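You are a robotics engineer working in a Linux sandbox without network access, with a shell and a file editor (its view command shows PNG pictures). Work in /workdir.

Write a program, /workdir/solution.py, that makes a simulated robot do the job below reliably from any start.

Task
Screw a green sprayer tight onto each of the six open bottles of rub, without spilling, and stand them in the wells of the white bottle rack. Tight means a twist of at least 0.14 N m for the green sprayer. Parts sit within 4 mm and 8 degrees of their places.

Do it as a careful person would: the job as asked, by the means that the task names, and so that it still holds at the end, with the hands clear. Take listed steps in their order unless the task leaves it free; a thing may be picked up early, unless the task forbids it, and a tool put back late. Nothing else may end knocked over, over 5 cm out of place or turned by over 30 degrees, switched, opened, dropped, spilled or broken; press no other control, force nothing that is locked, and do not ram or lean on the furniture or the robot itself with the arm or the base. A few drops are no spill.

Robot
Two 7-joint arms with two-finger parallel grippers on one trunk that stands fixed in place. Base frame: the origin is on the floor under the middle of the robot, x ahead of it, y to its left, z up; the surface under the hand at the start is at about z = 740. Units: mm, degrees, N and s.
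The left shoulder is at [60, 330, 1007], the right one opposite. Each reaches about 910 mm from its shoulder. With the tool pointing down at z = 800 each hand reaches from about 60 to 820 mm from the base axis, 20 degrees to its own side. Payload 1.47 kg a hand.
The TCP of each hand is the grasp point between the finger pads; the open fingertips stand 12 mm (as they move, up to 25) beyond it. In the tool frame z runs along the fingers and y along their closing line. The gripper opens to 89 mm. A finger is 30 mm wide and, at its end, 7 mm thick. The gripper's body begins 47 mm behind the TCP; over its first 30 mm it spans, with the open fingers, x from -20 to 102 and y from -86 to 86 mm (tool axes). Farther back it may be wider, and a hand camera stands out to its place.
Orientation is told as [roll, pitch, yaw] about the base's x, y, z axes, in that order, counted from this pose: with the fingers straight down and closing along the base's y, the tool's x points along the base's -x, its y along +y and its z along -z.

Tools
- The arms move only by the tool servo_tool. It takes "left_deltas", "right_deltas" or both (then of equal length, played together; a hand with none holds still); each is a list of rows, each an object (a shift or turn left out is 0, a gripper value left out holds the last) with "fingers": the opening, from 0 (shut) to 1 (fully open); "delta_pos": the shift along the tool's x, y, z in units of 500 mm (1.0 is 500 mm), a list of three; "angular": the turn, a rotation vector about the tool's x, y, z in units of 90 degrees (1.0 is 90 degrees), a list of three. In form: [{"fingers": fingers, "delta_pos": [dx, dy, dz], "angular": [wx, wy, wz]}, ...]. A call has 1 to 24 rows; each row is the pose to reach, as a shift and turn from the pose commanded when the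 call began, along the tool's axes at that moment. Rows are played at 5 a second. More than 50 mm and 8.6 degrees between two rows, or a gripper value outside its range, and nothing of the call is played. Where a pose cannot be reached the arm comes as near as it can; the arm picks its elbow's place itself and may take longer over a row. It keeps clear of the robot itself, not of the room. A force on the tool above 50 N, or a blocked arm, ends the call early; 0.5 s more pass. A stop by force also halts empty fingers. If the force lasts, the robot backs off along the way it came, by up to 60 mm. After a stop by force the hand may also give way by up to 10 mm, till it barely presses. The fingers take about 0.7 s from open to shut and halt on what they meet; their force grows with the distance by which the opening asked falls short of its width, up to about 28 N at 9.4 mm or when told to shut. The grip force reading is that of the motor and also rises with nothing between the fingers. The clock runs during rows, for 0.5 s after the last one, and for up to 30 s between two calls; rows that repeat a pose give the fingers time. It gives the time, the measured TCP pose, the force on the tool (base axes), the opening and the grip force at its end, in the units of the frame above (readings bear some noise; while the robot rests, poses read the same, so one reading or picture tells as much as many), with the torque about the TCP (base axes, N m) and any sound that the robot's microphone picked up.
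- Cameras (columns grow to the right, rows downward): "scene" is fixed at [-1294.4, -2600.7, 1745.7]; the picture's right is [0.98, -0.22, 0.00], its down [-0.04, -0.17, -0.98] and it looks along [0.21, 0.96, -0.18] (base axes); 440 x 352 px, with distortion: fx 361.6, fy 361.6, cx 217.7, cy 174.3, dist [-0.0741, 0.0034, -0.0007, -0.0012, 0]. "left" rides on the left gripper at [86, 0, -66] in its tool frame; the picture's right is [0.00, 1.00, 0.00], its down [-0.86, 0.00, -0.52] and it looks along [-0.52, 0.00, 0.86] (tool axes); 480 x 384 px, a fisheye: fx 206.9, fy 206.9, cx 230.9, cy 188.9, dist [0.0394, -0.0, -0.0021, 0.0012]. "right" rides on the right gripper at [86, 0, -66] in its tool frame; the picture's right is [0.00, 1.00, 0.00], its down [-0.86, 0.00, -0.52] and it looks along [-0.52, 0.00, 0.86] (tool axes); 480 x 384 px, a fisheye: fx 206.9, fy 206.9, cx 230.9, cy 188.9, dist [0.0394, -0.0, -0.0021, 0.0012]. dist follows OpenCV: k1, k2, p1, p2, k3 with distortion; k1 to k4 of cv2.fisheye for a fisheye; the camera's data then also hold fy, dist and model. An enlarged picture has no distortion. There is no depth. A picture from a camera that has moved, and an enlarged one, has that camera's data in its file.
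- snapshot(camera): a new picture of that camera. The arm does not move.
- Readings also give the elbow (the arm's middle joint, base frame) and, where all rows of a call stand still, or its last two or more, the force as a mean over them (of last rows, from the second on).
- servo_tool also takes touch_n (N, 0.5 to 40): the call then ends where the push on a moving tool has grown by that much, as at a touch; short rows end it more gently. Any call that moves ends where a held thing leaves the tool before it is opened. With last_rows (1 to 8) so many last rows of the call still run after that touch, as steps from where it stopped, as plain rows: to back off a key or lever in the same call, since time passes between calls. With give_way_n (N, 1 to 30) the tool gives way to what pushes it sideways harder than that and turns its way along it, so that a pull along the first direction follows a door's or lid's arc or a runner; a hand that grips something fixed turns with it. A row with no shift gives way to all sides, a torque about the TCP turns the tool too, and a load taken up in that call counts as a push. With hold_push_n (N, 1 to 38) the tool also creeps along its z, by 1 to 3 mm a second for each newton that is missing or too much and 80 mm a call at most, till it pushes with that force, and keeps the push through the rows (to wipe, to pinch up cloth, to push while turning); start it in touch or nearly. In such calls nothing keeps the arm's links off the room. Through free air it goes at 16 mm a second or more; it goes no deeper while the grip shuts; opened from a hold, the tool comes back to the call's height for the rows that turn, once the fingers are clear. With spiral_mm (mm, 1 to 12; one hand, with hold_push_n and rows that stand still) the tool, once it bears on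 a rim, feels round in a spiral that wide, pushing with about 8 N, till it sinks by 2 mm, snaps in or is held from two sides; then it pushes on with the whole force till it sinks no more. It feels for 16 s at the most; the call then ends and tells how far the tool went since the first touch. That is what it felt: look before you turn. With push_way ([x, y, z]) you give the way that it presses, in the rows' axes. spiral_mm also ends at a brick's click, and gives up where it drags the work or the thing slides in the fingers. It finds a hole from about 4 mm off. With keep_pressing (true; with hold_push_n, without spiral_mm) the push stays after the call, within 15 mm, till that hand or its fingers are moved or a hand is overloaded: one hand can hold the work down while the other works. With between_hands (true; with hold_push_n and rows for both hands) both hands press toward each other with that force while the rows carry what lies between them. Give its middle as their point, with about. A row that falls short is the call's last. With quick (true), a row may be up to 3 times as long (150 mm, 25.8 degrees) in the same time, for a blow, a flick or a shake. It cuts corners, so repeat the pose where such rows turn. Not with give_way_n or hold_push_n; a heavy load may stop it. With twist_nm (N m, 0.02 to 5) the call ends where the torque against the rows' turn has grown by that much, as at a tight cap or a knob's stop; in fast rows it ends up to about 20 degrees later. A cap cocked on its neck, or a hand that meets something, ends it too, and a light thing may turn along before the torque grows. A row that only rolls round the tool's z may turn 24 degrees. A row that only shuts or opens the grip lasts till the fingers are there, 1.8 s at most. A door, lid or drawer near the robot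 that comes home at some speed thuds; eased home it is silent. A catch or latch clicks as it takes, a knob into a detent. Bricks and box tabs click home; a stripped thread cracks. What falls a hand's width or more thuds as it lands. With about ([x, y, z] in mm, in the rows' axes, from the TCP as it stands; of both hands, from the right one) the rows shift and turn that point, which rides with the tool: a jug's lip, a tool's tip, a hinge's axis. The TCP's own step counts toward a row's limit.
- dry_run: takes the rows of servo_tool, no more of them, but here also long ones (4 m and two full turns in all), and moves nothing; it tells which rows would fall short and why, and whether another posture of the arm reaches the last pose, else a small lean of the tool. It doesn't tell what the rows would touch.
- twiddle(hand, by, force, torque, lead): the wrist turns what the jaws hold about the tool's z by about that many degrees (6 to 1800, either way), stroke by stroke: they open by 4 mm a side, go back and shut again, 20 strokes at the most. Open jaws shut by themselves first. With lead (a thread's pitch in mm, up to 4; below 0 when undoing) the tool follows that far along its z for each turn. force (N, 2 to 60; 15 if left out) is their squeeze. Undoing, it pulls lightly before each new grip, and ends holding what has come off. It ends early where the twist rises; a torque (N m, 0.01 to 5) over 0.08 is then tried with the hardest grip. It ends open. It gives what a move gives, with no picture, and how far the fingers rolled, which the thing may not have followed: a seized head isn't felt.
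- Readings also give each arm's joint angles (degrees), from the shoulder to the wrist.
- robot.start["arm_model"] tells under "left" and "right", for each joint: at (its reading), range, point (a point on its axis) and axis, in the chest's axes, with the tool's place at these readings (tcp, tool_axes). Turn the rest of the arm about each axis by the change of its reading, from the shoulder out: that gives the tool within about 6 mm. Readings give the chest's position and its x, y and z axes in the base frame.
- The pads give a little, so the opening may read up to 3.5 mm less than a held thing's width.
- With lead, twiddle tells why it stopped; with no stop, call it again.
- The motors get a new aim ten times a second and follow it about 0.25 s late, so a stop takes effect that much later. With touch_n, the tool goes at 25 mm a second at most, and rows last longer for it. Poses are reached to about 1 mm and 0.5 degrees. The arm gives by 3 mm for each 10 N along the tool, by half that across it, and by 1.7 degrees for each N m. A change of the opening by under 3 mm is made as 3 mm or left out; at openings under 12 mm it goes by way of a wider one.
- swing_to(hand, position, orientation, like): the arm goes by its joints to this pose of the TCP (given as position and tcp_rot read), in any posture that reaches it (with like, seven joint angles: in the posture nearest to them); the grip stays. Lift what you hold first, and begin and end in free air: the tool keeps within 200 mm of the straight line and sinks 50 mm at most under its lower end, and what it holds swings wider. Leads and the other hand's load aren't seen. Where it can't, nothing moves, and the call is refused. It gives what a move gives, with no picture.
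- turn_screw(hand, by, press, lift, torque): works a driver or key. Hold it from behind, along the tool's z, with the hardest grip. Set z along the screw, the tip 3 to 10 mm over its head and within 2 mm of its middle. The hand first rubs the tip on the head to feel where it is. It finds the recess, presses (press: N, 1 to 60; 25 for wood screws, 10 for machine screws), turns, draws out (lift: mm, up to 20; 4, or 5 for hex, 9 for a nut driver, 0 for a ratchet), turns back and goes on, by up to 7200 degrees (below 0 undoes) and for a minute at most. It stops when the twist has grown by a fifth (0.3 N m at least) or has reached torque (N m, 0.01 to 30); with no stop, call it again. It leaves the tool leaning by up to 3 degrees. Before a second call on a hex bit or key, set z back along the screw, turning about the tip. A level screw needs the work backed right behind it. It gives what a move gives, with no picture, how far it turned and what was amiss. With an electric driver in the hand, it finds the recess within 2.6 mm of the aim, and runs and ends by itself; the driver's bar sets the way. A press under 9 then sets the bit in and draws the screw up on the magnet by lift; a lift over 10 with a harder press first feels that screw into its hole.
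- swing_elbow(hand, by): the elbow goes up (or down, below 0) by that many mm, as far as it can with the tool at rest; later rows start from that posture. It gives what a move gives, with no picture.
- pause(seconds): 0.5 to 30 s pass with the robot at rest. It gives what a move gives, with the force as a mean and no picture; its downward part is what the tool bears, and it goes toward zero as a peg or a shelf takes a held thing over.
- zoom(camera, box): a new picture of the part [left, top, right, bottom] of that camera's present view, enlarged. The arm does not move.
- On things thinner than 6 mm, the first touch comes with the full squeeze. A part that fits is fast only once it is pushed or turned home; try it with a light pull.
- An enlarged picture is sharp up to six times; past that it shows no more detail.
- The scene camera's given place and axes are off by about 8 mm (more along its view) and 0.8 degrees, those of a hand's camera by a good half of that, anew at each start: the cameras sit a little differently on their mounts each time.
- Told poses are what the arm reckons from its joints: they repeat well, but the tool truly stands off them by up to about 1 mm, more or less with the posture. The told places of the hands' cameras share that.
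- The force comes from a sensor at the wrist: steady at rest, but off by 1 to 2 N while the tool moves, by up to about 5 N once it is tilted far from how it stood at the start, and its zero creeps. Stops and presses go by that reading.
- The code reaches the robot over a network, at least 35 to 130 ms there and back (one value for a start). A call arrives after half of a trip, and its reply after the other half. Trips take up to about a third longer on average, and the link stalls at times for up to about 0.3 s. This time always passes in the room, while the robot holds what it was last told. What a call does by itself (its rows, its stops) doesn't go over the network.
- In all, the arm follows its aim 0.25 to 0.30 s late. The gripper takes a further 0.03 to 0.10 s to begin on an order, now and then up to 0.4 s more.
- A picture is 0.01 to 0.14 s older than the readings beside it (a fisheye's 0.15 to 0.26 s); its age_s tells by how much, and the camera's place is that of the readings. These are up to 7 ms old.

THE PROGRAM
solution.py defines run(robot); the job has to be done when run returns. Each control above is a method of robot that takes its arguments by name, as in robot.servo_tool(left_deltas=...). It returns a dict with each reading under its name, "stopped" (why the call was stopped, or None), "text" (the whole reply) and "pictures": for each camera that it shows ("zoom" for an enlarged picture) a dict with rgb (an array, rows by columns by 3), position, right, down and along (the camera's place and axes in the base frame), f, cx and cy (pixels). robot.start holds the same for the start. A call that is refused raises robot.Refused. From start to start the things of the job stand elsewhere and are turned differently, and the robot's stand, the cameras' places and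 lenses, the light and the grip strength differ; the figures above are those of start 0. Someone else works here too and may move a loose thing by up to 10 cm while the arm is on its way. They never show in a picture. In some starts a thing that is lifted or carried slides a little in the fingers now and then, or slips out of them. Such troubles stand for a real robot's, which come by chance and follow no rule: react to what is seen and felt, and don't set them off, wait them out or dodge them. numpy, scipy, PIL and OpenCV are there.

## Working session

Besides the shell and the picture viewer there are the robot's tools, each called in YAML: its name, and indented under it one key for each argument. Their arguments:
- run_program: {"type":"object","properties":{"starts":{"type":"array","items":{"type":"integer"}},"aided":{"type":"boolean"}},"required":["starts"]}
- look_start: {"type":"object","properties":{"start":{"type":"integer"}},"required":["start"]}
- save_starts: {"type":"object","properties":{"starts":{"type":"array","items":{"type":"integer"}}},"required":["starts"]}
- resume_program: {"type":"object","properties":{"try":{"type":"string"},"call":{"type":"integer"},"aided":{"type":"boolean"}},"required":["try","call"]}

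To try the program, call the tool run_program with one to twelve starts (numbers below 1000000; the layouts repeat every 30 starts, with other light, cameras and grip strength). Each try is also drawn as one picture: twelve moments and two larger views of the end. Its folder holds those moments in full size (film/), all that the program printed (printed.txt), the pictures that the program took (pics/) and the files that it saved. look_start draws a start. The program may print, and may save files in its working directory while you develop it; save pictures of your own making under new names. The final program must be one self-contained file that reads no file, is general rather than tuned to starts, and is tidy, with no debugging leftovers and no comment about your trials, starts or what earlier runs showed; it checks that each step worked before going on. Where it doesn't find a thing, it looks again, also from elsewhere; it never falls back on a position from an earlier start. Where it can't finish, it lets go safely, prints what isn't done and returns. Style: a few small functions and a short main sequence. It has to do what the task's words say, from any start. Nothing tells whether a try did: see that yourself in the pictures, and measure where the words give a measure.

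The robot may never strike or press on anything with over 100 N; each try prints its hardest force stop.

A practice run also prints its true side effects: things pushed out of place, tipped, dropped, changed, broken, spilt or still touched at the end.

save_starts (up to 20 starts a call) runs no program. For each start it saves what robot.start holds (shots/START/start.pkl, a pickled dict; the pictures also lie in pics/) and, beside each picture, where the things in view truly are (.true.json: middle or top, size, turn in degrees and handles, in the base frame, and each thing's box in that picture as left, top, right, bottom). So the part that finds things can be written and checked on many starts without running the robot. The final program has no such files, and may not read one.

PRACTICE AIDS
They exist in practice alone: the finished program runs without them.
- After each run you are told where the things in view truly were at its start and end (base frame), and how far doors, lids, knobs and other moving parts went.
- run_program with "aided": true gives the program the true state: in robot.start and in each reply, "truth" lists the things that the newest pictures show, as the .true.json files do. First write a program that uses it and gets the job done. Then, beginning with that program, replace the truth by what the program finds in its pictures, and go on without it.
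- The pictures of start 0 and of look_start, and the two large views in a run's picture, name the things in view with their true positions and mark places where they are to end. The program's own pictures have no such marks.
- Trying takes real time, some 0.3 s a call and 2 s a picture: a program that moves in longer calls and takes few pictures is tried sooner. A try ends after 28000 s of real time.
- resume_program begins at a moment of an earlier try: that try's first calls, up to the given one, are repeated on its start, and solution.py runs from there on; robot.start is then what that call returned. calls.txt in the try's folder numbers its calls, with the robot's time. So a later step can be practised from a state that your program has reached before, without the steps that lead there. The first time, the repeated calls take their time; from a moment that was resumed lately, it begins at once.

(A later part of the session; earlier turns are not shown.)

```bash
cd /workdir; cat src/0_head.py src/1_geometry.py src/2_robot.py
```

```text
"""Screws a green sprayer tight onto each open bottle and stands the bottles in the rack.

Lengths are in mm and angles in degrees, in the base frame unless said otherwise.
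"""
import warnings
from itertools import product

import cv2
import numpy as np
from scipy import ndimage
from scipy.optimize import least_squares
from scipy.spatial.transform import Rotation

warnings.filterwarnings("ignore", message="Gimbal lock")

X, Y, UP = np.eye(3)
CIRCLE = np.array([(np.cos(a), np.sin(a), 0) for a in np.radians(range(0, 360, 5))])

TABLE = 740.0
CRUISE = TABLE + 235
OPEN = 89.0
ATTEMPTS = 15
CAMERA = np.array([86.0, 0.0, -66.0])

RACK_TOP, WELL_RADIUS = TABLE + 21, 16.0
WELLS = 52.0 * np.array([(i, j, 0) for i in (-1, 0, 1) for j in (-0.5, 0.5)])
TRAY_FLOOR = TABLE + 4
# A bottle's radius, and heights over its foot: its shoulder, its mouth, a screwed-on sprayer's open end.
BOTTLE_RADIUS, SHOULDER, MOUTH, SEAT = 15.0, 35.0, 54.0, 41.0
SEATED = TRAY_FLOOR + SEAT
# A sprayer's green parts as (distance from its open end, radius), and how far its tube stands out.
COLLAR, CAP = ((0.4, 10.2), (12.5, 10.2)), ((12.5, 8.5), (33.8, 7.4))
TUBE = 37.0
# How far over a sprayer's open end the TCP is when the fingers hold its cap or its collar from above.
BY_CAP, BY_COLLAR = 42.0, 27.0

# Grasps of a lying sprayer: (shift toward the cap, opening, pitch, roll, -1 with the camera on the cap's side).
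HANDY_GRASPS = list(product((-2, -5, -8), (24, 27, 30), (-10, -5, 0, 5, 10), (-12, -6, 0, 6, 12), (1,)))
ANY_GRASPS = list(product((-8, -2, 6, 16, 26), (24, 27, 30), (-30, -20, -10, 0, 10, 20, 30), (-12, 0, 12), (1, -1)))
BOTTLE_GRASPS = list(product((-24, -28), (36, 40, 44), (-10, 0, 10), (-12, 0, 12), (1,)))
# Where a turning stroke begins (as for Hand.facing), and the twist to tighten to (N m).
STROKE_FROM, TWIST = 15, 0.2
# Level shifts, about 1 mm apart and ever farther out, to try when a part comes down on a rim.
NUDGES = [0.56 * np.sqrt(n) * np.array([np.cos(2.4 * n), np.sin(2.4 * n), 0]) for n in range(30)]


# ---------------------------------------------------------------- geometry


class Failed(Exception):
    """A step did not work out."""


def check(condition, otherwise):
    if not condition:
        raise Failed(otherwise)


def unit(v):
    return np.asarray(v, float) / np.linalg.norm(v, axis=-1, keepdims=True)


def turn(axis, degrees):
    return Rotation.from_rotvec(np.asarray(axis, float) * degrees, degrees=True).as_matrix()


def angle(a, b):
    return np.degrees(np.arccos(np.clip(unit(a) @ unit(b), -1, 1)))


def frame(z, x):
    """Axes whose z is given and whose x is as near as can be to the given x."""
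    z = unit(z)
    x = unit(x - z * (z @ x))
    return np.stack([x, np.cross(z, x), z], axis=1)


def downward(yaw=0.0):
    """Tool axes with the fingers straight down; at yaw 0 the camera is on the robot's side."""
    return turn(UP, yaw) @ np.diag([-1.0, 1.0, -1.0])


def heading(v):
    return np.degrees(np.arctan2(v[1], v[0]))


def at_height(point, z):
    return np.array([point[0], point[1], z], float)


def apart(a, b):
    """Distance as seen from above."""
    return np.linalg.norm(np.asarray(a)[..., :2] - np.asarray(b)[..., :2], axis=-1)


def between(start, end, shift, degrees):
    """Poses on the straight way to the end pose, at most the given shift and turn apart."""
    (p0, r0), (p1, r1) = start, end
    spin = Rotation.from_matrix(r1 @ r0.T).as_rotvec(degrees=True)
    count = int(np.ceil(max(1, np.linalg.norm(p1 - p0) / shift, np.linalg.norm(spin) / degrees)))
    return [(p0 + (p1 - p0) * t, turn(spin, t) @ r0) for t in np.arange(1, count + 1) / count]


class Arm:
    """Kinematics of one arm, from the model that the robot gives."""

    def __init__(self, start, name):
        model, chest = start["arm_model"][name], np.array(start["chest position"])
        self.rest, self.range = np.array(model["at"]), np.array(model["range"])
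        self.points, self.axes = model["point"] + chest, unit(model["axis"])
        self.tcp, self.tool = model["tcp"] + chest, np.array(model["tool_axes"]).T

    def forward(self, joints):
        turns = Rotation.from_rotvec(self.axes * (joints - self.rest)[:, None], degrees=True)
        r, t, points, axes = np.eye(3), np.zeros(3), [], []
        for point, axis, step in zip(self.points, self.axes, turns.as_matrix()):
            points.append(r @ point + t)
            axes.append(r @ axis)
            r, t = r @ step, t + r @ (point - step @ point)
        return r @ self.tcp + t, r @ self.tool, np.array(points), np.array(axes)

    def solve(self, p, r, joints):
        """Joint angles near the given ones that reach a pose, or None."""
        low, high = self.range[:, 0] + 6, self.range[:, 1] - 6
        for _ in range(50):
            here, tool, points, axes = self.forward(joints)
            miss = np.r_[p - here, 200 * Rotation.from_matrix(r @ tool.T).as_rotvec()]
            if np.linalg.norm(miss) < 0.5:
                return joints
            slope = np.vstack([np.cross(axes, here - points).T, 200 * axes.T])
            push = slope.T @ miss
            slope[:, (joints <= low) & (push < 0) | (joints >= high) & (push > 0)] = 0
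            step = np.degrees(slope.T @ np.linalg.solve(slope @ slope.T + 100 * np.eye(6), miss))
            joints = np.clip(joints + step * 25 / max(25, *abs(step)), low, high)
        return None

    def posture(self, p, r):
        """Joint angles for a pose with the elbow high and the wrist little twisted, or None."""
        seeds = [np.array([45.0, 0, -20, 120, a, 50, b]) for a in (0, -70, 70) for b in (-120, 0, 120)]
        found = [q for q in (self.solve(p, r, seed) for seed in seeds) if q is not None]
        return min(found, default=None,
                   key=lambda q: abs(q) @ [0, 0, 0.5, 0, 0.3, 0, 0.1] - self.forward(q)[2][3, 2] / 2)


# ---------------------------------------------------------------- cameras and hands


class View:
    """A picture with its camera; mount is the hand's running estimate of the camera's error."""

    def __init__(self, picture, mount):
        self.rgb, self.mount = picture["rgb"].astype(np.float32), mount
        self.told_place = np.array(picture["position"])
        self.told_axes = np.stack([picture[k] for k in ("right", "down", "along")], axis=1)
        self.focus = np.array([picture["f"], picture.get("fy", picture["f"])])
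        self.middle = np.array([picture["cx"], picture["cy"]])
        self.bend = picture["dist"] if picture.get("model") == "fisheye" else None

    @property
    def place(self):
        return self.told_place + self.told_axes @ self.mount[:3]

    @property
    def axes(self):
        return self.told_axes @ turn(self.mount[3:], 1)

    def pixels(self, points):
        local = (points - self.place) @ self.axes
        if self.bend is None:
            scale = 1 / np.maximum(local[..., 2], 1e-3)
        else:
            radius = np.hypot(local[..., 0], local[..., 1]) + 1e-9
            off = np.arctan2(radius, local[..., 2])
            scale = off * np.polyval([*self.bend[::-1], 1], off ** 2) / radius
        return self.middle + self.focus * local[..., :2] * scale[..., None]

    def sample(self, image, points):
        """The image's values where a two-way array of points shows; nan outside it."""
        return cv2.remap(np.float32(image), np.float32(self.pixels(points)), None, cv2.INTER_LINEAR,
                         borderValue=(np.nan,) * 4)


class Hand:
    """One arm with its gripper and camera. aim is the commanded pose, pose the measured one."""

    def __init__(self, robot, name):
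        self.robot, self.name, self.reply = robot, name, robot.start
        self.arm = Arm(robot.start, name)
        self.shoulder = self.arm.points[1]
        self.side = np.sign(self.shoulder[1])
        self.mount, self.calibrated = np.zeros(6), False
        self.aim = self.pose
        self.first_view, self.first_pose = self.look(), self.pose

    def read(self, what):
        return np.array(self.reply[f"{self.name}_{what}"], float)

    @property
    def pose(self):
        lean = Rotation.from_euler("xyz", self.read("tcp_rot"), degrees=True).as_matrix()
        return self.read("position"), lean @ downward()

    def call(self, control, **arguments):
        try:
            return getattr(self.robot, control)(**arguments)
        except self.robot.Refused as refusal:
            raise Failed(f"the {self.name} hand's {control} was refused: {refusal}")

    def play(self, poses, **options):
        """Runs through the poses and settles at the last; False if the robot stopped early."""
        for first in range(0, len(poses), 22):
            part, (p0, r0) = poses[first:first + 22], self.aim
            rows = [{"delta_pos": ((p - p0) @ r0 / 500).tolist(),
                     "angular": (Rotation.from_matrix(r0.T @ r).as_rotvec(degrees=True) / 90).tolist()}
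                    for p, r in part + part[-1:]]
            self.reply = self.call("servo_tool", **{f"{self.name}_deltas": rows}, **options)
            if self.reply["stopped"] or np.linalg.norm(self.pose[0] - part[-1][0]) > 8:
                self.aim = self.pose
                return False
            self.aim = part[-1]
        return True

    def move(self, p, r=None, step=40):
        arrived = self.play(between(self.aim, (p, self.aim[1] if r is None else r), step, 8))
        check(arrived, f"the {self.name} hand was stopped on its way: {self.reply['stopped']}")

    def feel(self, p, step=5, force=3):
        """Moves slowly in a straight line; False if something is touched on the way."""
        return self.play(between(self.aim, (p, self.aim[1]), step, 8), touch_n=force)

    def swing(self, p, r, joints=None, halvings=3):
        """Goes by the joints to a pose, in parts where the tool would stray from the straight way."""
        joints = self.arm.posture(p, r) if joints is None else joints
        check(joints is not None, f"a pose is out of the {self.name} arm's reach")
        halfway, middle = (self.pose[0] + p) / 2, (self.read("joint angles") + joints) / 2
        stray, axes = self.arm.forward(middle)[:2]
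        if halvings and (stray[2] < halfway[2] - 25 or apart(stray, halfway) > 60):
            halfway = self.within_reach(halfway, axes)
            if (middle := self.arm.solve(halfway, axes, middle)) is not None:
                self.swing(halfway, axes, middle, halvings - 1)
                return self.swing(p, r, joints, halvings - 1)
        angles = Rotation.from_matrix(r @ downward()).as_euler("xyz", degrees=True)
        self.reply = self.call("swing_to", hand=self.name, position=p.tolist(),
                               orientation=angles.tolist(), like=joints.tolist())
        self.aim = self.pose
        check(np.linalg.norm(self.aim[0] - p) < 8, f"the {self.name} arm was stopped: {self.reply['stopped']}")
        self.aim = (p, r)

    def spare_reach(self, p, r):
        return 700 - np.linalg.norm(p - 245 * r[:, 2] - self.shoulder)

    def within_reach(self, p, r):
        """The point itself, or the nearest one toward the shoulder that the arm reaches with ease."""
        inward = unit(at_height(self.shoulder - p, 0))
        while self.spare_reach(p, r) < 0 and apart(p, self.shoulder) > 300:
            p = p + 2 * inward
        return p

    def facing(self, point, beside):
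        """Top-down tool axes with the camera turned so far clockwise from the shoulder's side."""
        return downward(heading(point - self.shoulder) - beside)

    def rise(self, z=CRUISE):
        p, r = self.aim
        if p[2] < z:
            self.move(self.within_reach(at_height(p, z), r))

    def travel(self, p, r):
        """Goes to a pose by way of a height that clears everything on the table."""
        self.rise()
        self.swing(self.within_reach(at_height(p, max(p[2], CRUISE)), r), r)
        if np.linalg.norm(self.aim[0] - p) > 0.1:
            self.move(p, r)

    def park(self):
        self.travel(np.array([330, 400 * self.side, TABLE + 290]), downward(-30))

    @property
    def holding(self):
        return self.read("grip_force") > 5 and self.read("opening") > 10

    def holds(self, width):
        return self.holding and abs(self.read("opening") - width) < 2

    def grip(self, millimetres):
        """Sets the fingers and returns the opening that they come to."""
        self.reply = self.call("servo_tool", **{f"{self.name}_deltas": [{"fingers": millimetres / OPEN}]})
        return float(self.read("opening"))

    def let_go(self, by=12):
        self.grip(min(self.read("opening") + by, OPEN))

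    def look(self, point=None, radius=None):
        """The camera's whole view, or an enlarged one of the surroundings of a point, once the arm rests."""
        self.reply = self.call("pause", seconds=0.6)
        if point is None:
            return View(self.call("snapshot", camera=self.name)["pictures"][self.name], self.mount)
        first, (p0, r0), (p, r) = self.first_view, self.first_pose, self.pose
        seen = p0 + r0 @ r.T @ (point - p)
        half = np.clip(first.focus[0] * np.arctan2(radius, np.linalg.norm(seen - first.place)), 30, 150)
        middle = np.clip(first.pixels(seen), half + 1, np.array(first.rgb.shape[1::-1]) - half - 1)
        box = [round(edge) for edge in (*(middle - half), *(middle + half))]
        return View(self.call("zoom", camera=self.name, box=box)["pictures"]["zoom"], self.mount)

    def look_down(self, point, radius, r, z):
        """An enlarged view of a point from as straight above it as the arm reaches."""
        self.travel(self.within_reach(at_height(point - r @ CAMERA, z), r), r)
        return self.look(point, radius)
```

```bash
cd /workdir; cat src/3_vision.py
```

```text
# ---------------------------------------------------------------- seeing


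def grid(low, high, cell):
    """Points of a level map between two corners, with rows along x."""
    return np.moveaxis(np.mgrid[low[0]:high[0]:cell, low[1]:high[1]:cell, 0:1], 0, -1)[:, :, 0]


AREA = grid((180, -460), (880, 620), 2.0)


def under(points, near):
    """The cells of a map with a 1 mm grid that lie under some points."""
    return tuple(np.clip(np.round(points - near[0, 0])[:, :2].astype(int), 0, min(near.shape[:2]) - 1).T)


def is_green(rgb):
    return rgb[..., 1] - np.maximum(rgb[..., 0], rgb[..., 2]) > 0.2 * (rgb[..., 1] + 20)


def is_wood(shade):
    """shade is a colour as a multiple of the table's."""
    return (shade.max(-1) < 1.17 * shade.min(-1)) & (shade[..., 1] > 0.4)


def is_dark(shade):
    """Dark and not brown, as the rub in a bottle's shoulder is."""
    return ((shade * (1, 0.86, 0.67)).max(-1) < 0.6) & (shade[..., 2] > 1.05 * shade[..., 0])


def table_shades(view):
    """A view's colours as multiples of the table's, with nan where the gripper shows."""
    rgb = cv2.GaussianBlur(view.rgb, (0, 0), 0.5 if view.bend is not None else 1.2)
    if view.bend is not None:
        row, column = np.indices(rgb.shape[:2]) - view.middle[::-1, None, None]
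        rgb[(row > np.where(abs(column) < 55, 110, 29)) | (np.hypot(row, column) > 225)] = np.nan
    seen = view.sample(rgb, AREA[::3, ::3] + TABLE * UP).reshape(-1, 3)
    warm = (seen[:, 0] > seen[:, 1]) & (seen[:, 1] > 1.1 * seen[:, 2])
    check(warm.sum() > 20, "the table is not in view")
    return rgb / np.median(seen[warm], axis=0)


def match(image, cell, shape, reach, yaws):
    """For each cell of a map, the best score of a shape (weights by along and across) and its yaw."""
    x, y = np.mgrid[-reach // cell:reach // cell + 1, -reach // cell:reach // cell + 1] * cell
    scores = []
    for c, s in zip(np.cos(np.radians(yaws)), np.sin(np.radians(yaws))):
        weights = shape(c * x + s * y, c * y - s * x).astype(np.float32)
        weights /= np.where(weights > 0, weights[weights > 0].sum(), -weights[weights < 0].sum() or 1)
        scores.append(cv2.filter2D(np.float32(image), -1, weights, borderType=cv2.BORDER_CONSTANT))
    return np.max(scores, axis=0), np.array(yaws)[np.argmax(scores, axis=0)]


def best_cell(scores):
    return np.unravel_index(np.argmax(scores), scores.shape)


def peaks(scores, least, spacing):
    """The cells of the work area's map that score best in their neighbourhood, best first."""
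    scores, found = scores * (scores == ndimage.maximum_filter(scores, 7)), []
    while scores.max() > least:
        found.append(best_cell(scores))
        scores[apart(AREA, AREA[found[-1]]) < spacing] = 0
    return found


def disc_shape(radius, gap):
    def shape(along, across):
        out = np.hypot(along, across) - radius
        return np.where(out < 0, 1, np.where((out > gap) & (out < gap + 6), -1, 0))
    return shape


def rack_shape(along, across):
    wells = np.any([np.hypot(along - x, across - y) < WELL_RADIUS for x, y, _ in WELLS], axis=0)
    outside = np.maximum(abs(along) - 81, abs(across) - 55)
    return np.where((outside < 0) & ~wells, 1, np.where(outside < 10, -1, 0))


def leaflet_shape(along, across):
    paper = (along > 0) & (along < 30) & (abs(across) < 210)
    return np.where(paper, 1, np.where((abs(along) < 30) & (abs(across) < 230), -1, 0))


def sprayer_shape(along, across):
    outside = np.maximum(abs(along) - 17.3, abs(across) - np.where(along < -2.8, 10, 7.5))
    return np.where(outside < 0, 1, np.where(outside < 3, -1, 0))


def dark_disc(view, image, guess, radius, search):
    """The middle of the level dark disc that shows best near a guess, or None."""
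    near = grid(guess - search - 25, guess + search + 25, 1.0) + guess[2] * UP
    darkness = -np.log(np.nan_to_num(view.sample(image, near), nan=100) + 5)
    scores, _ = match(darkness, 1, disc_shape(radius - 1, 2), 22, [0])
    cell = best_cell(np.where(apart(near, guess) < search, scores, -np.inf))
    return near[cell] if scores[cell] > 0.2 else None


def fit_circle(view, image, guess, radius, search):
    """The exact middle of a level dark disc near a guess, or None if no edge of that radius shows."""
    middle, slopes, fitted = dark_disc(view, image, guess, radius, search), CIRCLE + UP, radius
    if middle is None:
        return None
    for width in (6, 4, 2):
        steps = np.linspace(-width, width, 61)
        values = view.sample(image, middle + CIRCLE[:, None] * (fitted + steps)[:, None])
        edges = steps[np.nan_to_num(ndimage.gaussian_filter1d(values, 2, order=1)).argmax(axis=1)]
        fit = least_squares(lambda x: slopes @ x - edges, np.zeros(3), loss="cauchy", f_scale=width / 10)
        middle, fitted = middle + [*fit.x[:2], 0], fitted + fit.x[2]
    return middle if np.mean(abs(fit.fun) < 0.45) > 0.6 and abs(fitted - radius) < 1.5 else None


def find_well(view, guess):
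    return fit_circle(view, view.rgb.min(axis=2), at_height(guess, RACK_TOP), WELL_RADIUS, 20)


def find_bottle(view, guess):
    """The foot of an open bottle, in the tray or on the table, seen from straight above."""
    middle = fit_circle(view, view.rgb.max(axis=2), guess + SHOULDER * UP, BOTTLE_RADIUS, 10)
    check(middle is not None, "the bottle is not where it was seen")
    check(not is_green(view.sample(view.rgb, middle[None, None])).any(), "the bottle is not open")
    ground = view.sample(view.rgb, at_height(middle, TABLE) + 22 * CIRCLE[None])
    return at_height(middle, TABLE if np.mean(ground[..., 0] > 1.2 * ground[..., 2]) > 0.7 else TRAY_FLOOR)


def fit_mount(views, rack, yaw):
    """A hand camera's shift and turn on its mount, from the rack's wells seen from many sides."""
    sights = [(view.told_place, view.told_axes, unit((seen - view.place) @ view.axes), well)
              for view, well in product(views, WELLS)
              if (seen := find_well(view, rack + turn(UP, yaw) @ well)) is not None]
    check(len(sights) >= 12, "too few wells of the rack were seen")
    places, axes, rays, wells = map(np.array, zip(*sights))

    def misses(x):
        points = at_height(rack, RACK_TOP) + x[6:9] + wells @ turn(UP, yaw + x[9]).T
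        local = (np.einsum("ni,nij->nj", points - places, axes) - x[:3]) @ turn(x[3:6], 1)
        return np.r_[np.cross(local, rays).ravel(), x[:3] / 20, x[3:6] / 2, x[8] / 4]

    fit = least_squares(misses, np.zeros(10), loss="soft_l1", f_scale=0.3)
    return fit.x[:6], len(sights) >= 32 and np.std(fit.fun) < 0.35


def green_outline(view, near):
    """Edge pixels of the green thing at a point, which of them border on black, and mm a pixel."""
    blobs, _ = ndimage.label(is_green(cv2.GaussianBlur(view.rgb, (0, 0), 1)))
    scale = np.linalg.norm(near - view.place) / view.focus[0]
    distance = np.linalg.norm(np.indices(blobs.shape).T - view.pixels(near)[::-1], axis=-1).T * scale
    there = blobs[(distance < 14) & (blobs > 0)]
    check(len(there) > 200, "the sprayer is not in view")
    green = blobs == np.argmax(np.bincount(there))
    edge = green & ~ndimage.binary_erosion(ndimage.binary_fill_holes(green), border_value=1) & (distance < 32)
    rows, columns = np.random.default_rng(0).permutation(np.argwhere(edge))[:400].T
    black = ndimage.binary_dilation(view.rgb.max(axis=2) < 55, iterations=5)
    return np.c_[columns, rows], black[rows, columns], scale


def outside_sprayer(view, pixels, end, axes):
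    """How many pixels each pixel lies outside a sprayer's outline; below 0 inside it."""
    ring = CIRCLE[::3] @ axes.T
    distances = []
    for part in (COLLAR, CAP):
        corners = view.pixels(np.vstack([end + up * axes[:, 2] + radius * ring for up, radius in part]))
        hull = corners[cv2.convexHull(np.float32(corners), returnPoints=False).ravel()]
        normals = unit((np.roll(hull, -1, axis=0) - hull) @ [[0, -1], [1, 0]])
        distances.append(np.max(pixels @ normals.T - np.sum(hull * normals, axis=1), axis=1))
    return np.minimum(*distances)


def fit_sprayer(views, end, axes, slack):
    """A sprayer's open end and the way to its cap, from a guess whose z axis points to the cap.

    slack tells how far off the guess may be: along its x, y and z, and about its x and y.
    """
    outlines = [(view, *green_outline(view, end + 15 * axes[:, 2])) for view in views]

    def placed(x):
        return end + axes @ x[:3], axes @ turn([*x[3:5], 0], 1)

    def misses(x, view, pixels, hidden, scale):
        off = outside_sprayer(view, pixels, *placed(x)) * scale + x[5]
        return np.where(hidden, np.maximum(off, 0), off)

    def cost(x, width):
        off = np.concatenate([misses(x, *outline) for outline in outlines]) / width
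        return np.r_[np.sign(off) * np.sqrt(np.log1p(off ** 2)), 2 * x / [*slack, 0.15]]

    x = np.zeros(6)
    for width in (4, 1.5, 0.5):
        x = least_squares(cost, x, x_scale=[1, 1, 1, 3, 3, 0.2], max_nfev=25, args=(width,)).x
    for outline in outlines:
        off = misses(x, *outline)
        off = off[(off > -1.5) & (off < 3)]
        check(len(off) > 40 and np.mean(abs(off) < 0.8) > 0.55, "the sprayer's outline doesn't fit")
    return placed(x)[0], placed(x)[1][:, 2]


def find_lying_sprayer(view, guess):
    """The open end and axis of the sprayer whose green part lies near a point, seen from above."""
    near = grid(guess - 45, guess + 45, 0.5) + guess[2] * UP
    scores, yaws = match(is_green(view.sample(view.rgb, near)), 0.5, sprayer_shape, 24, range(0, 360, 10))
    cell = best_cell(scores - apart(near, guess) / 50)
    check(scores[cell] > 0.5, "the sprayer is not where it was seen")
    axis = turn(UP, yaws[cell]) @ turn(Y, 7) @ X
    return fit_sprayer([view], near[cell] - 17.3 * axis, frame(axis, UP), (1, 5, 5, 10, 1))


def on_a_bottle(view, end, axis):
    """Whether a bottle's dark body lies behind the open end of a lying sprayer."""
    behind = end + grid((-9, 5), (10, 38), 1.0) @ np.array([np.cross(axis, UP), -axis, UP])
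    return bool(np.mean(view.sample(is_dark(table_shades(view)), behind) > 0.5) > 0.3)


class Scene:
    """What stands where on the table, by the votes of several whole views."""

    def __init__(self):
        self.surveys, self.tried, self.seen, self.wells, self.upright = 0, [], [], WELLS, []

    def update(self, views):
        self.views, shades = views, np.array([table_shades(view) for view in views])
        self.blind, green = np.isnan(shades[..., 0]), is_green(np.array([view.rgb for view in views]))
        wood = self.vote(is_wood(shades), TABLE)
        parts, _ = ndimage.label(ndimage.binary_opening(wood > 0.5, iterations=3))
        board = np.uint8(parts == np.argmax(np.bincount(parts[parts > 0])))
        table = cv2.fillConvexPoly(0 * board, cv2.convexHull(cv2.findNonZero(board)), 1) > 0
        self.room = 2 * ndimage.distance_transform_edt(board)

        white = np.clip((np.minimum(shades[..., 2], 1.3 * shades.min(-1)) - 1.1) / 0.4, 0, 1)
        plate = np.minimum(2 * self.vote(white, RACK_TOP), 1) - self.vote(is_wood(shades), RACK_TOP)
        scores, yaws = match(plate, 2, rack_shape, 112, range(0, 180, 3))
        cell = best_cell(scores * table)
        check(scores[cell] > 0.55, "the rack is not in view")
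        self.rack, self.rack_yaw = AREA[cell] + RACK_TOP * UP, yaws[cell]
        self.wells = self.rack + WELLS @ turn(UP, self.rack_yaw).T

        paper = self.vote((shades[..., 2] > 1.1 * shades[..., 0]) & (shades[..., 2] > 0.8), TABLE)
        scores, yaws = match(paper - wood, 2, leaflet_shape, 240, range(-30, 31))
        cell = best_cell(scores * (AREA[..., 0] > 450))
        self.leaflet = (AREA[cell], turn(UP, yaws[cell])) if scores[cell] > 1 else None
        covered = table & (wood < 0.5) & (self.leaflet_heights(AREA) <= TABLE)

        inland = ndimage.binary_erosion(table, iterations=12)
        scores, _ = match(self.vote(is_dark(shades), TABLE + 2 + SHOULDER), 2, disc_shape(13, 6), 26, [0])
        self.bottles = [AREA[cell] + TRAY_FLOOR * UP for cell in peaks(scores * covered * inland, 0.4, 28)]

        tall = np.minimum(*[ndimage.uniform_filter(self.vote(green, SEATED + up), 7) for up in (6, 26)])
        self.upright = [AREA[cell] + SEATED * UP for cell in peaks(tall * covered, 0.5, 28)]
        self.upright = [point for point in self.upright if self.tries(point) < 2]
        self.bottles = [b for b in self.bottles if all(apart(b, point) > 20 for point in self.upright)]
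        for point, (view, mask) in product(self.upright, zip(views, green)):
            outline = view.pixels(np.vstack([point + up * UP + 14 * CIRCLE for up in (-6, 42)]))
            cv2.fillConvexPoly(mask.view(np.uint8), cv2.convexHull(np.int32(outline.round())), 0)

        levels = TABLE + np.arange(11, 80, 10)
        blobs = np.array([ndimage.uniform_filter(self.vote(green, z), 7) for z in levels])
        scores = ndimage.gaussian_filter(blobs.max(axis=0), 2) * covered
        lying = [AREA[cell] + levels[np.argmax(blobs[:, cell[0], cell[1]] - levels / 200)] * UP
                 for cell in peaks(scores, 0.35, 22)]
        lying.sort(key=lambda point: any(apart(point, other) < 15 for other in self.seen))
        self.lying, self.seen = [point for point in lying if point[2] < TABLE + 45] or lying, self.seen + lying

    @property
    def free_wells(self):
        return [well for well in self.wells if all(apart(well, point) > 12 for point in self.upright)]

    @property
    def loose(self):
        """The upright sprayers outside the rack's wells."""
        return [point for point in self.upright if apart(self.wells, point).min() > 12]

    def tries(self, point):
        return sum(np.linalg.norm(point - other) < 15 for other in self.tried)

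    def choose(self, points, what):
        """The first of the points that have been tried least; the scene forgets the thing there."""
        check(points, f"no {what} is in view")
        chosen = min(points, key=self.tries)
        self.tried.append(chosen)
        for things in (self.bottles, self.lying, self.upright):
            things[:] = [point for point in things if point is not chosen]
        return chosen

    def vote(self, masks, z):
        """The share of the views in which each cell of the work area, at a height, shows in the masks."""
        seen = np.array([view.sample(np.where(blind, np.nan, mask), AREA + z * UP)
                         for view, blind, mask in zip(self.views, self.blind, masks)])
        return np.nansum(seen, axis=0) / np.maximum(np.isfinite(seen).sum(axis=0), 2)

    def leaflet_heights(self, points):
        """How high the leaflet, which leans away from its foot, stands over the points."""
        if self.leaflet is None:
            return np.full(points.shape[:-1], TABLE)
        behind, aside, _ = np.moveaxis((points - self.leaflet[0]) @ self.leaflet[1], -1, 0)
        return TABLE + np.clip(2.1 * behind, 0, 270) * (abs(aside) < 230)

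    def free_spot(self, low, high):
        """The point of the table, between two corners, that has the most room around it."""
        inside = np.all((AREA[..., :2] >= low) & (AREA[..., :2] <= high), axis=-1)
        central = -apart(AREA, np.add(low, high) / 2) / 10
        return AREA[best_cell(np.where(inside, self.room + central, -np.inf))] + TABLE * UP

    def heights(self, view, near, end, axis, bottled):
        """How high things stand on a fine map around a sprayer, itself left out, from a view above it."""
        shade, top = table_shades(view), self.leaflet_heights(near)
        pink = (shade[..., 0] > 1.2 * shade[..., 1]) & (shade[..., 2] > 1.1 * shade[..., 1])
        blue = shade[..., 2] > 2 * shade[..., 0]
        along = np.clip((near - end) @ at_height(axis, 0) / (axis[:2] @ axis[:2]), -TUBE - 2, 30)
        other = apart(near, end + along[..., None] * axis) > np.where(along > -4, 12.5, 18 if bottled else 5)
        for mask, height, counts in ((pink, 48, True), (blue, 14, other),
                                     (~is_wood(shade) & ~blue & (shade[..., 1] > 0.4), 21, other)):
            there = view.sample(mask, near + (TABLE + height) * UP) > 0.5
            top = np.maximum(top, TABLE + height * (there & counts))
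        for points, height in ((self.bottles, 60), (self.upright, 82)):
            for point in points:
                top = np.maximum(top, TABLE + height * (apart(near, point) < BOTTLE_RADIUS + 4))
        return top
```

```bash
cd /workdir; cat src/4_skills.py
```

```text
# ---------------------------------------------------------------- looking around


def survey(left, right, scene):
    """Looks over the whole table with both hands, from other places each time; they end parked."""
    views, shift = [], 15 * NUDGES[scene.surveys % 6] + (TABLE + 290) * UP
    scene.surveys += 1
    for hand, (outer, inner) in ((right, (-260, -60)), (left, (340, 100))):
        if not hand.holding:
            hand.grip(OPEN)
        for x, y, yaw in ((420, outer, -15), (420, inner, 0), (580, inner, 180), (580, outer, 180)):
            hand.travel(shift + (x, y, 0), downward(yaw))
            views.append(hand.look())
        hand.park()
    scene.update(views)


def calibrate(hand, scene):
    """Finds how the camera sits on the hand by looking at the rack from all round."""
    views = []
    for yaw, lean in ((0, 0 * X), (-90, 0 * X), (180, 25 * X), (180, 0 * X), (180, -25 * X),
                      (90, 0 * X), (90, -25 * Y)):
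        r = turn(lean, 1) @ downward(yaw * hand.side)
        (hand.swing if views else hand.travel)(hand.within_reach(at_height(scene.rack, TABLE + 190), r), r)
        views.append(hand.look(scene.rack, 110))
    hand.park()
    for _ in range(2):
        hand.mount[:], hand.calibrated = fit_mount(views, scene.rack, scene.rack_yaw)
    check(hand.calibrated, f"the {hand.name} camera's views of the rack don't agree")
    scene.update(scene.views)


# ---------------------------------------------------------------- picking up


def gripper_underside(opening):
    """Points on the gripper's outline, in tool axes."""
    finger = [(0, 25), (3, 25), (7, 25), (10, 12), (13.5, 12), (17, -21), (28, -30), (39, -39), (50, -47)]
    points = [(x, side * (opening / 2 + y), z) for x in range(-15, 16, 3) for y, z in finger for side in (-1, 1)]
    points += [(x, y, -44) for x in (-20, 25) for y in range(-54, 55, 9)]
    points += [(x, y, z) for x, z in ((-58, -76), (50, -55), (80, -58), (113, -58)) for y in (-14, 0, 14)]
    return np.array(points)


def grasp_pose(end, axis, along, opening, pitch, roll, flip):
    """The pose that takes a lying sprayer across its axis, the fingertips just clear of the ground."""
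    ground = min(end[2] - 11, end[2] + 34 * axis[2] - 7)
    ground = TABLE if ground < TABLE + 5 else ground
    r = turn(axis, roll) @ frame(-UP, -flip * axis) @ turn(Y, pitch)
    p = end + along * axis
    lowest = (p + gripper_underside(opening) @ r.T)[:, 2].min()
    return p - r[:, 2] * (lowest - ground - 2.5) / r[2, 2], r


def best_grasp(hand, near, heights, end, axis, choices):
    """Of the grasps within reach, the plainest that leaves the most room; with that room in mm."""
    swollen = [cv2.dilate(np.float32(heights), cv2.getStructuringElement(cv2.MORPH_ELLIPSE, (size, size)))
               for size in (1, 3, 5, 7, 9)]
    ranked = []
    for grasp in choices:
        p, r = grasp_pose(end, axis, *grasp)
        if hand.spare_reach(p, r) > 0:
            points = p + gripper_underside(grasp[1]) @ r.T
            cells = under(points, near)
            room = sum(np.all(points[:, 2] > top[cells]) for top in swollen) - 1
            along, opening, pitch, roll, _ = grasp
            ranked.append((room + opening / 4 - abs(along) / 8 - (abs(pitch) + abs(roll)) / 12, room, grasp))
    _, room, grasp = max(ranked, key=lambda entry: (entry[1] >= 0, entry[0]), default=(0, -1, None))
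    return grasp, room


def way_out(near, heights, end, axis, gripper):
    """The least level shift that draws a lying sprayer from under the holder's plate, with the gripper clear."""
    body, swollen = end + np.arange(-TUBE, 35, 4)[:, None] * axis, ndimage.maximum_filter(heights, 9)
    shifts = [shift for shift in 20 * np.array(NUDGES) if np.all(swollen[under(body + shift, near)] < end[2] + 25)]
    clear = [shift for shift in shifts if np.all(heights[under(gripper + shift, near)] < gripper[:, 2])]
    return (clear + shifts + NUDGES)[0]


def pick_up(hand, scene, guess):
    """Takes a lying sprayer, or the bottle that it is on.

    Returns the sprayer's open end and axis in tool axes, and whether this grasp can hand it on.
    """
    above = hand.look_down(guess, 90, hand.facing(guess, 180), CRUISE)
    end, axis = find_lying_sprayer(above, guess)
    bottled, near = on_a_bottle(above, end, axis), grid(end - 150, end + 150, 1.0)
    heights = scene.heights(above, near, end, axis, bottled)
    grasp, room = best_grasp(hand, near, heights, end, axis, BOTTLE_GRASPS if bottled else HANDY_GRASPS)
    handy = room >= 1 and hand.name == "left"
    if not handy:
        grasp, room = best_grasp(hand, near, heights, end, axis, BOTTLE_GRASPS * bottled + ANY_GRASPS)
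    check(room >= 0, "there is no room for the fingers beside a sprayer")

    p, r = grasp_pose(end, axis, *grasp)
    hand.travel(p - 85 * r[:, 2], r)
    hand.grip(grasp[1])
    end, axis = fit_sprayer([above, hand.look(end + 15 * axis, 40)], end, frame(axis, UP), (4, 1, 1, 2, 5))
    p, r = grasp_pose(end, axis, *grasp)
    hand.move(p - 50 * r[:, 2], r)
    hand.feel(p)
    check(np.linalg.norm(hand.pose[0] - p) < 3, "the fingers met something beside the sprayer")
    p, r = hand.aim
    check(hand.grip(0) > 13, "the fingers missed the sprayer")
    if (aside := way_out(near, heights, end, axis, p + gripper_underside(20) @ r.T)).any():
        hand.move(p + 3 * UP)
        hand.feel(hand.aim[0] + aside)
    hand.move(hand.aim[0] - 85 * r[:, 2], step=15)
    return (end - p) @ r * (1, 0, 1), unit(axis @ r * (1, 0, 1)), handy


def put_down(hand, scene, r):
    """Sets what the hand holds on a free part of the table, by feel, and parks."""
    spot = scene.free_spot((360, -40), (520, 200))
    hand.travel(spot + 110 * UP, r)
    hand.feel(spot + 20 * UP)
    hand.let_go()
    hand.park()


# ---------------------------------------------------------------- from hand to hand


def present(left, station, end, axis):
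    """Holds a sprayer, given in tool axes, upright at the station with the hand level beside it."""
    r = frame(UP, -Y) @ frame(axis, UP).T
    left.travel(station - r @ end, r)


def measure_upright(right, guess, r, lean):
    """The open end and axis of an upright sprayer that may lean so far about x and y, from two sides.

    The hand ends over it, open, with the tool axes r.
    """
    right.grip(OPEN)
    views = []
    for axes in (turn(UP, -90) @ r, r):
        right.move(guess + 65 * UP + 30 * axes[:, 0], axes)
        views.append(right.look(guess + 15 * UP, 40))
    return fit_sprayer(views, guess, np.eye(3), (5, 5, 5, *lean))


def take_upright(right, end, axis, height, r):
    """Closes the hand from above on a measured sprayer, with the tool axes r if it were truly upright."""
    r = frame(axis, X) @ r
    right.move(end + 65 * axis, r)
    right.grip(30)
    check(right.feel(end + height * axis), "the fingers met something on their way onto the sprayer")
    right.grip(0)
    check(right.holds(16 if height > 35 else 20), "the fingers missed the sprayer")


def take_standing(right, scene):
    """Takes a sprayer that stands outside the rack by its collar, with the fingers clear of its neighbours."""
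    guess = scene.choose(scene.loose, "standing sprayer")

    def room(r):
        fingers = guess + np.outer((-22, 22), r[:, 1])
        return min([40] + [apart(fingers, other).min() for other in scene.bottles + scene.upright])

    r = max((right.facing(guess, beside) for beside in (15, 60, 105, 150)), key=room)
    right.travel(guess + 100 * UP, r)
    take_upright(right, *measure_upright(right, guess, r, (3, 3)), BY_COLLAR, r)


def withdraw(left):
    left.let_go(20)
    p, r = left.aim
    left.move(p - 60 * r[:, 2], step=20)
    left.move(p + 220 * Y)


def hang(right):
    """How far under the TCP the open end of the sprayer in the hand is now."""
    p, r = right.pose
    height = BY_CAP if right.holds(16) else BY_COLLAR
    check(right.holds(16) or right.holds(20), "the sprayer slipped out of the fingers")
    end = p - height * UP
    end, _ = fit_sprayer([right.look(end + 10 * UP, 35)], end, np.eye(3), (0.3, 0.3, 6, 1, 1))
    return p[2] - end[2]


# ---------------------------------------------------------------- screwing


def tap_home(hand, rim, depth, spacing):
    """Lowers the TCP till the held part rests deeper than depth under a rim point.

    Where it lands sooner, it is lifted and tried a little aside.
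    """
    r = hand.aim[1]
    for nudge in NUDGES + NUDGES:
        over = rim + spacing * nudge + 3 * UP
        free = hand.play([(over, r)] * 2 + between((over, r), (over - (depth + 15) * UP, r), 4, 8), touch_n=3)
        sunk = rim[2] - hand.pose[0][2]
        check(hand.holding and not free and sunk > -3.5, "the held part does not land where it should")
        if sunk > depth:
            return
    raise Failed("the held part does not get past the rim")


def insert(right, guess):
    """Leads the tube of the held sprayer into a bottle until the collar rests on the thread."""
    foot = find_bottle(right.look_down(guess + SHOULDER * UP, 40, right.facing(guess, 105), TABLE + 200), guess)
    right.move(at_height(foot, TABLE + 200), right.facing(foot, STROKE_FROM))
    right.move(foot + (MOUTH + TUBE + 12 + BY_CAP) * UP)
    height = hang(right)
    view = right.look(foot + SHOULDER * UP, 40)
    there = dark_disc(view, view.rgb.max(axis=2), foot + SHOULDER * UP, BOTTLE_RADIUS, 10)
    check(there is not None and apart(there, foot) < 5, "the bottle has been moved")
    check(right.feel(foot + (MOUTH + 3 + height) * UP), "the tube did not go into the bottle")
    tap_home(right, foot + (MOUTH - 0.7 + height) * UP, 3.5, 0.75)
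    return right.pose[0] - height * UP


def run_down(right, end):
    """Turns a sprayer down its thread, pressing so that the bottle stays put, and takes it by its collar."""
    p, r = end + BY_CAP * UP, right.facing(end, STROKE_FROM)
    rolls = [turn(UP, -degrees) @ r for degrees in range(0, 120, 23)]
    press = 2.5 * unit(at_height(right.shoulder - p, 0)) - 5.5 * UP
    right.grip(28)
    right.move(p, r)
    for stroke in range(5):
        top = p - 0.7 * stroke * UP
        right.grip(0)
        check(right.holds(16), "the fingers missed the sprayer's cap")
        right.play([(top + press, axes) for axes in rolls[:1] + rolls])
        right.grip(28)
        right.play([(top, axes) for axes in rolls[::-1]])
    end, axis = measure_upright(right, end - 3 * UP, r, (2, 2))
    take_upright(right, end, UP, BY_COLLAR, r)


def clamp(left, right, station):
    """Brings the right hand's sprayer to the station, where the left hand takes the bottle under it, if any."""
    right.rise()
    right.move(station + BY_COLLAR * UP, right.facing(station, STROKE_FROM))
    left.travel(station + 220 * Y - 24 * UP, frame(-Y, -UP))
    left.grip(50)
    right.move(station + hang(right) * UP)
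    left.move(station + 50 * Y - 24 * UP)
    check(left.feel(station + 8 * Y - 24 * UP), "the left hand met something on its way to the bottle")
    left.grip(16)
    if not left.holds(29):
        withdraw(left)
    return left.holding


def tighten(right, end, axis):
    """Turns the sprayer on the clamped bottle until a fresh grip meets the full twist at once."""
    take_upright(right, end, axis, BY_COLLAR, right.facing(end, STROKE_FROM))
    p, r = right.aim
    for _ in range(14):
        right.play([(p, turn(axis, -degrees) @ r) for degrees in range(2, 46, 2)], twist_nm=TWIST)
        tight = "torque" in (right.reply["stopped"] or "") and angle(right.pose[1][:, 0], r[:, 0]) < 6
        right.grip(30)
        if tight:
            return right.move(end + 65 * axis)
        right.move(p, r)
        right.grip(0)
    raise Failed("the sprayer does not come tight")


# ---------------------------------------------------------------- into the rack


def well_axes(right, well):
    """Tool axes for standing a bottle in a well: top-down, or leaning for a far one."""
    p, r = at_height(well, SEATED + BY_COLLAR), right.facing(well, 105)
    if right.spare_reach(p + 60 * UP, r) > 15:
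        return r
    leaning = [right.facing(well, 180) @ turn(Y, lean) for lean in range(20, 50, 5)]
    return next((r for r in leaning if right.spare_reach(p + 60 * UP, r) > 0), leaning[-1])


def stand_in_well(right, guess, r):
    """Lowers the held bottle into a well and lets go once it stands on the well's floor."""
    well = find_well(right.look_down(guess, 40, r, TABLE + 200), guess)
    check(well is not None, "the well is not where it was seen")
    right.move(right.within_reach(at_height(well, TABLE + 200), r))
    height = hang(right) + SEAT
    right.move(well + (70 + height) * UP)
    check(right.feel(well + (4 + height) * UP), "something is in the way over the well")
    tap_home(right, well + height * UP, 10, 1.2)
    right.grip(30)
    right.move(right.aim[0] + 60 * UP, step=20)
```

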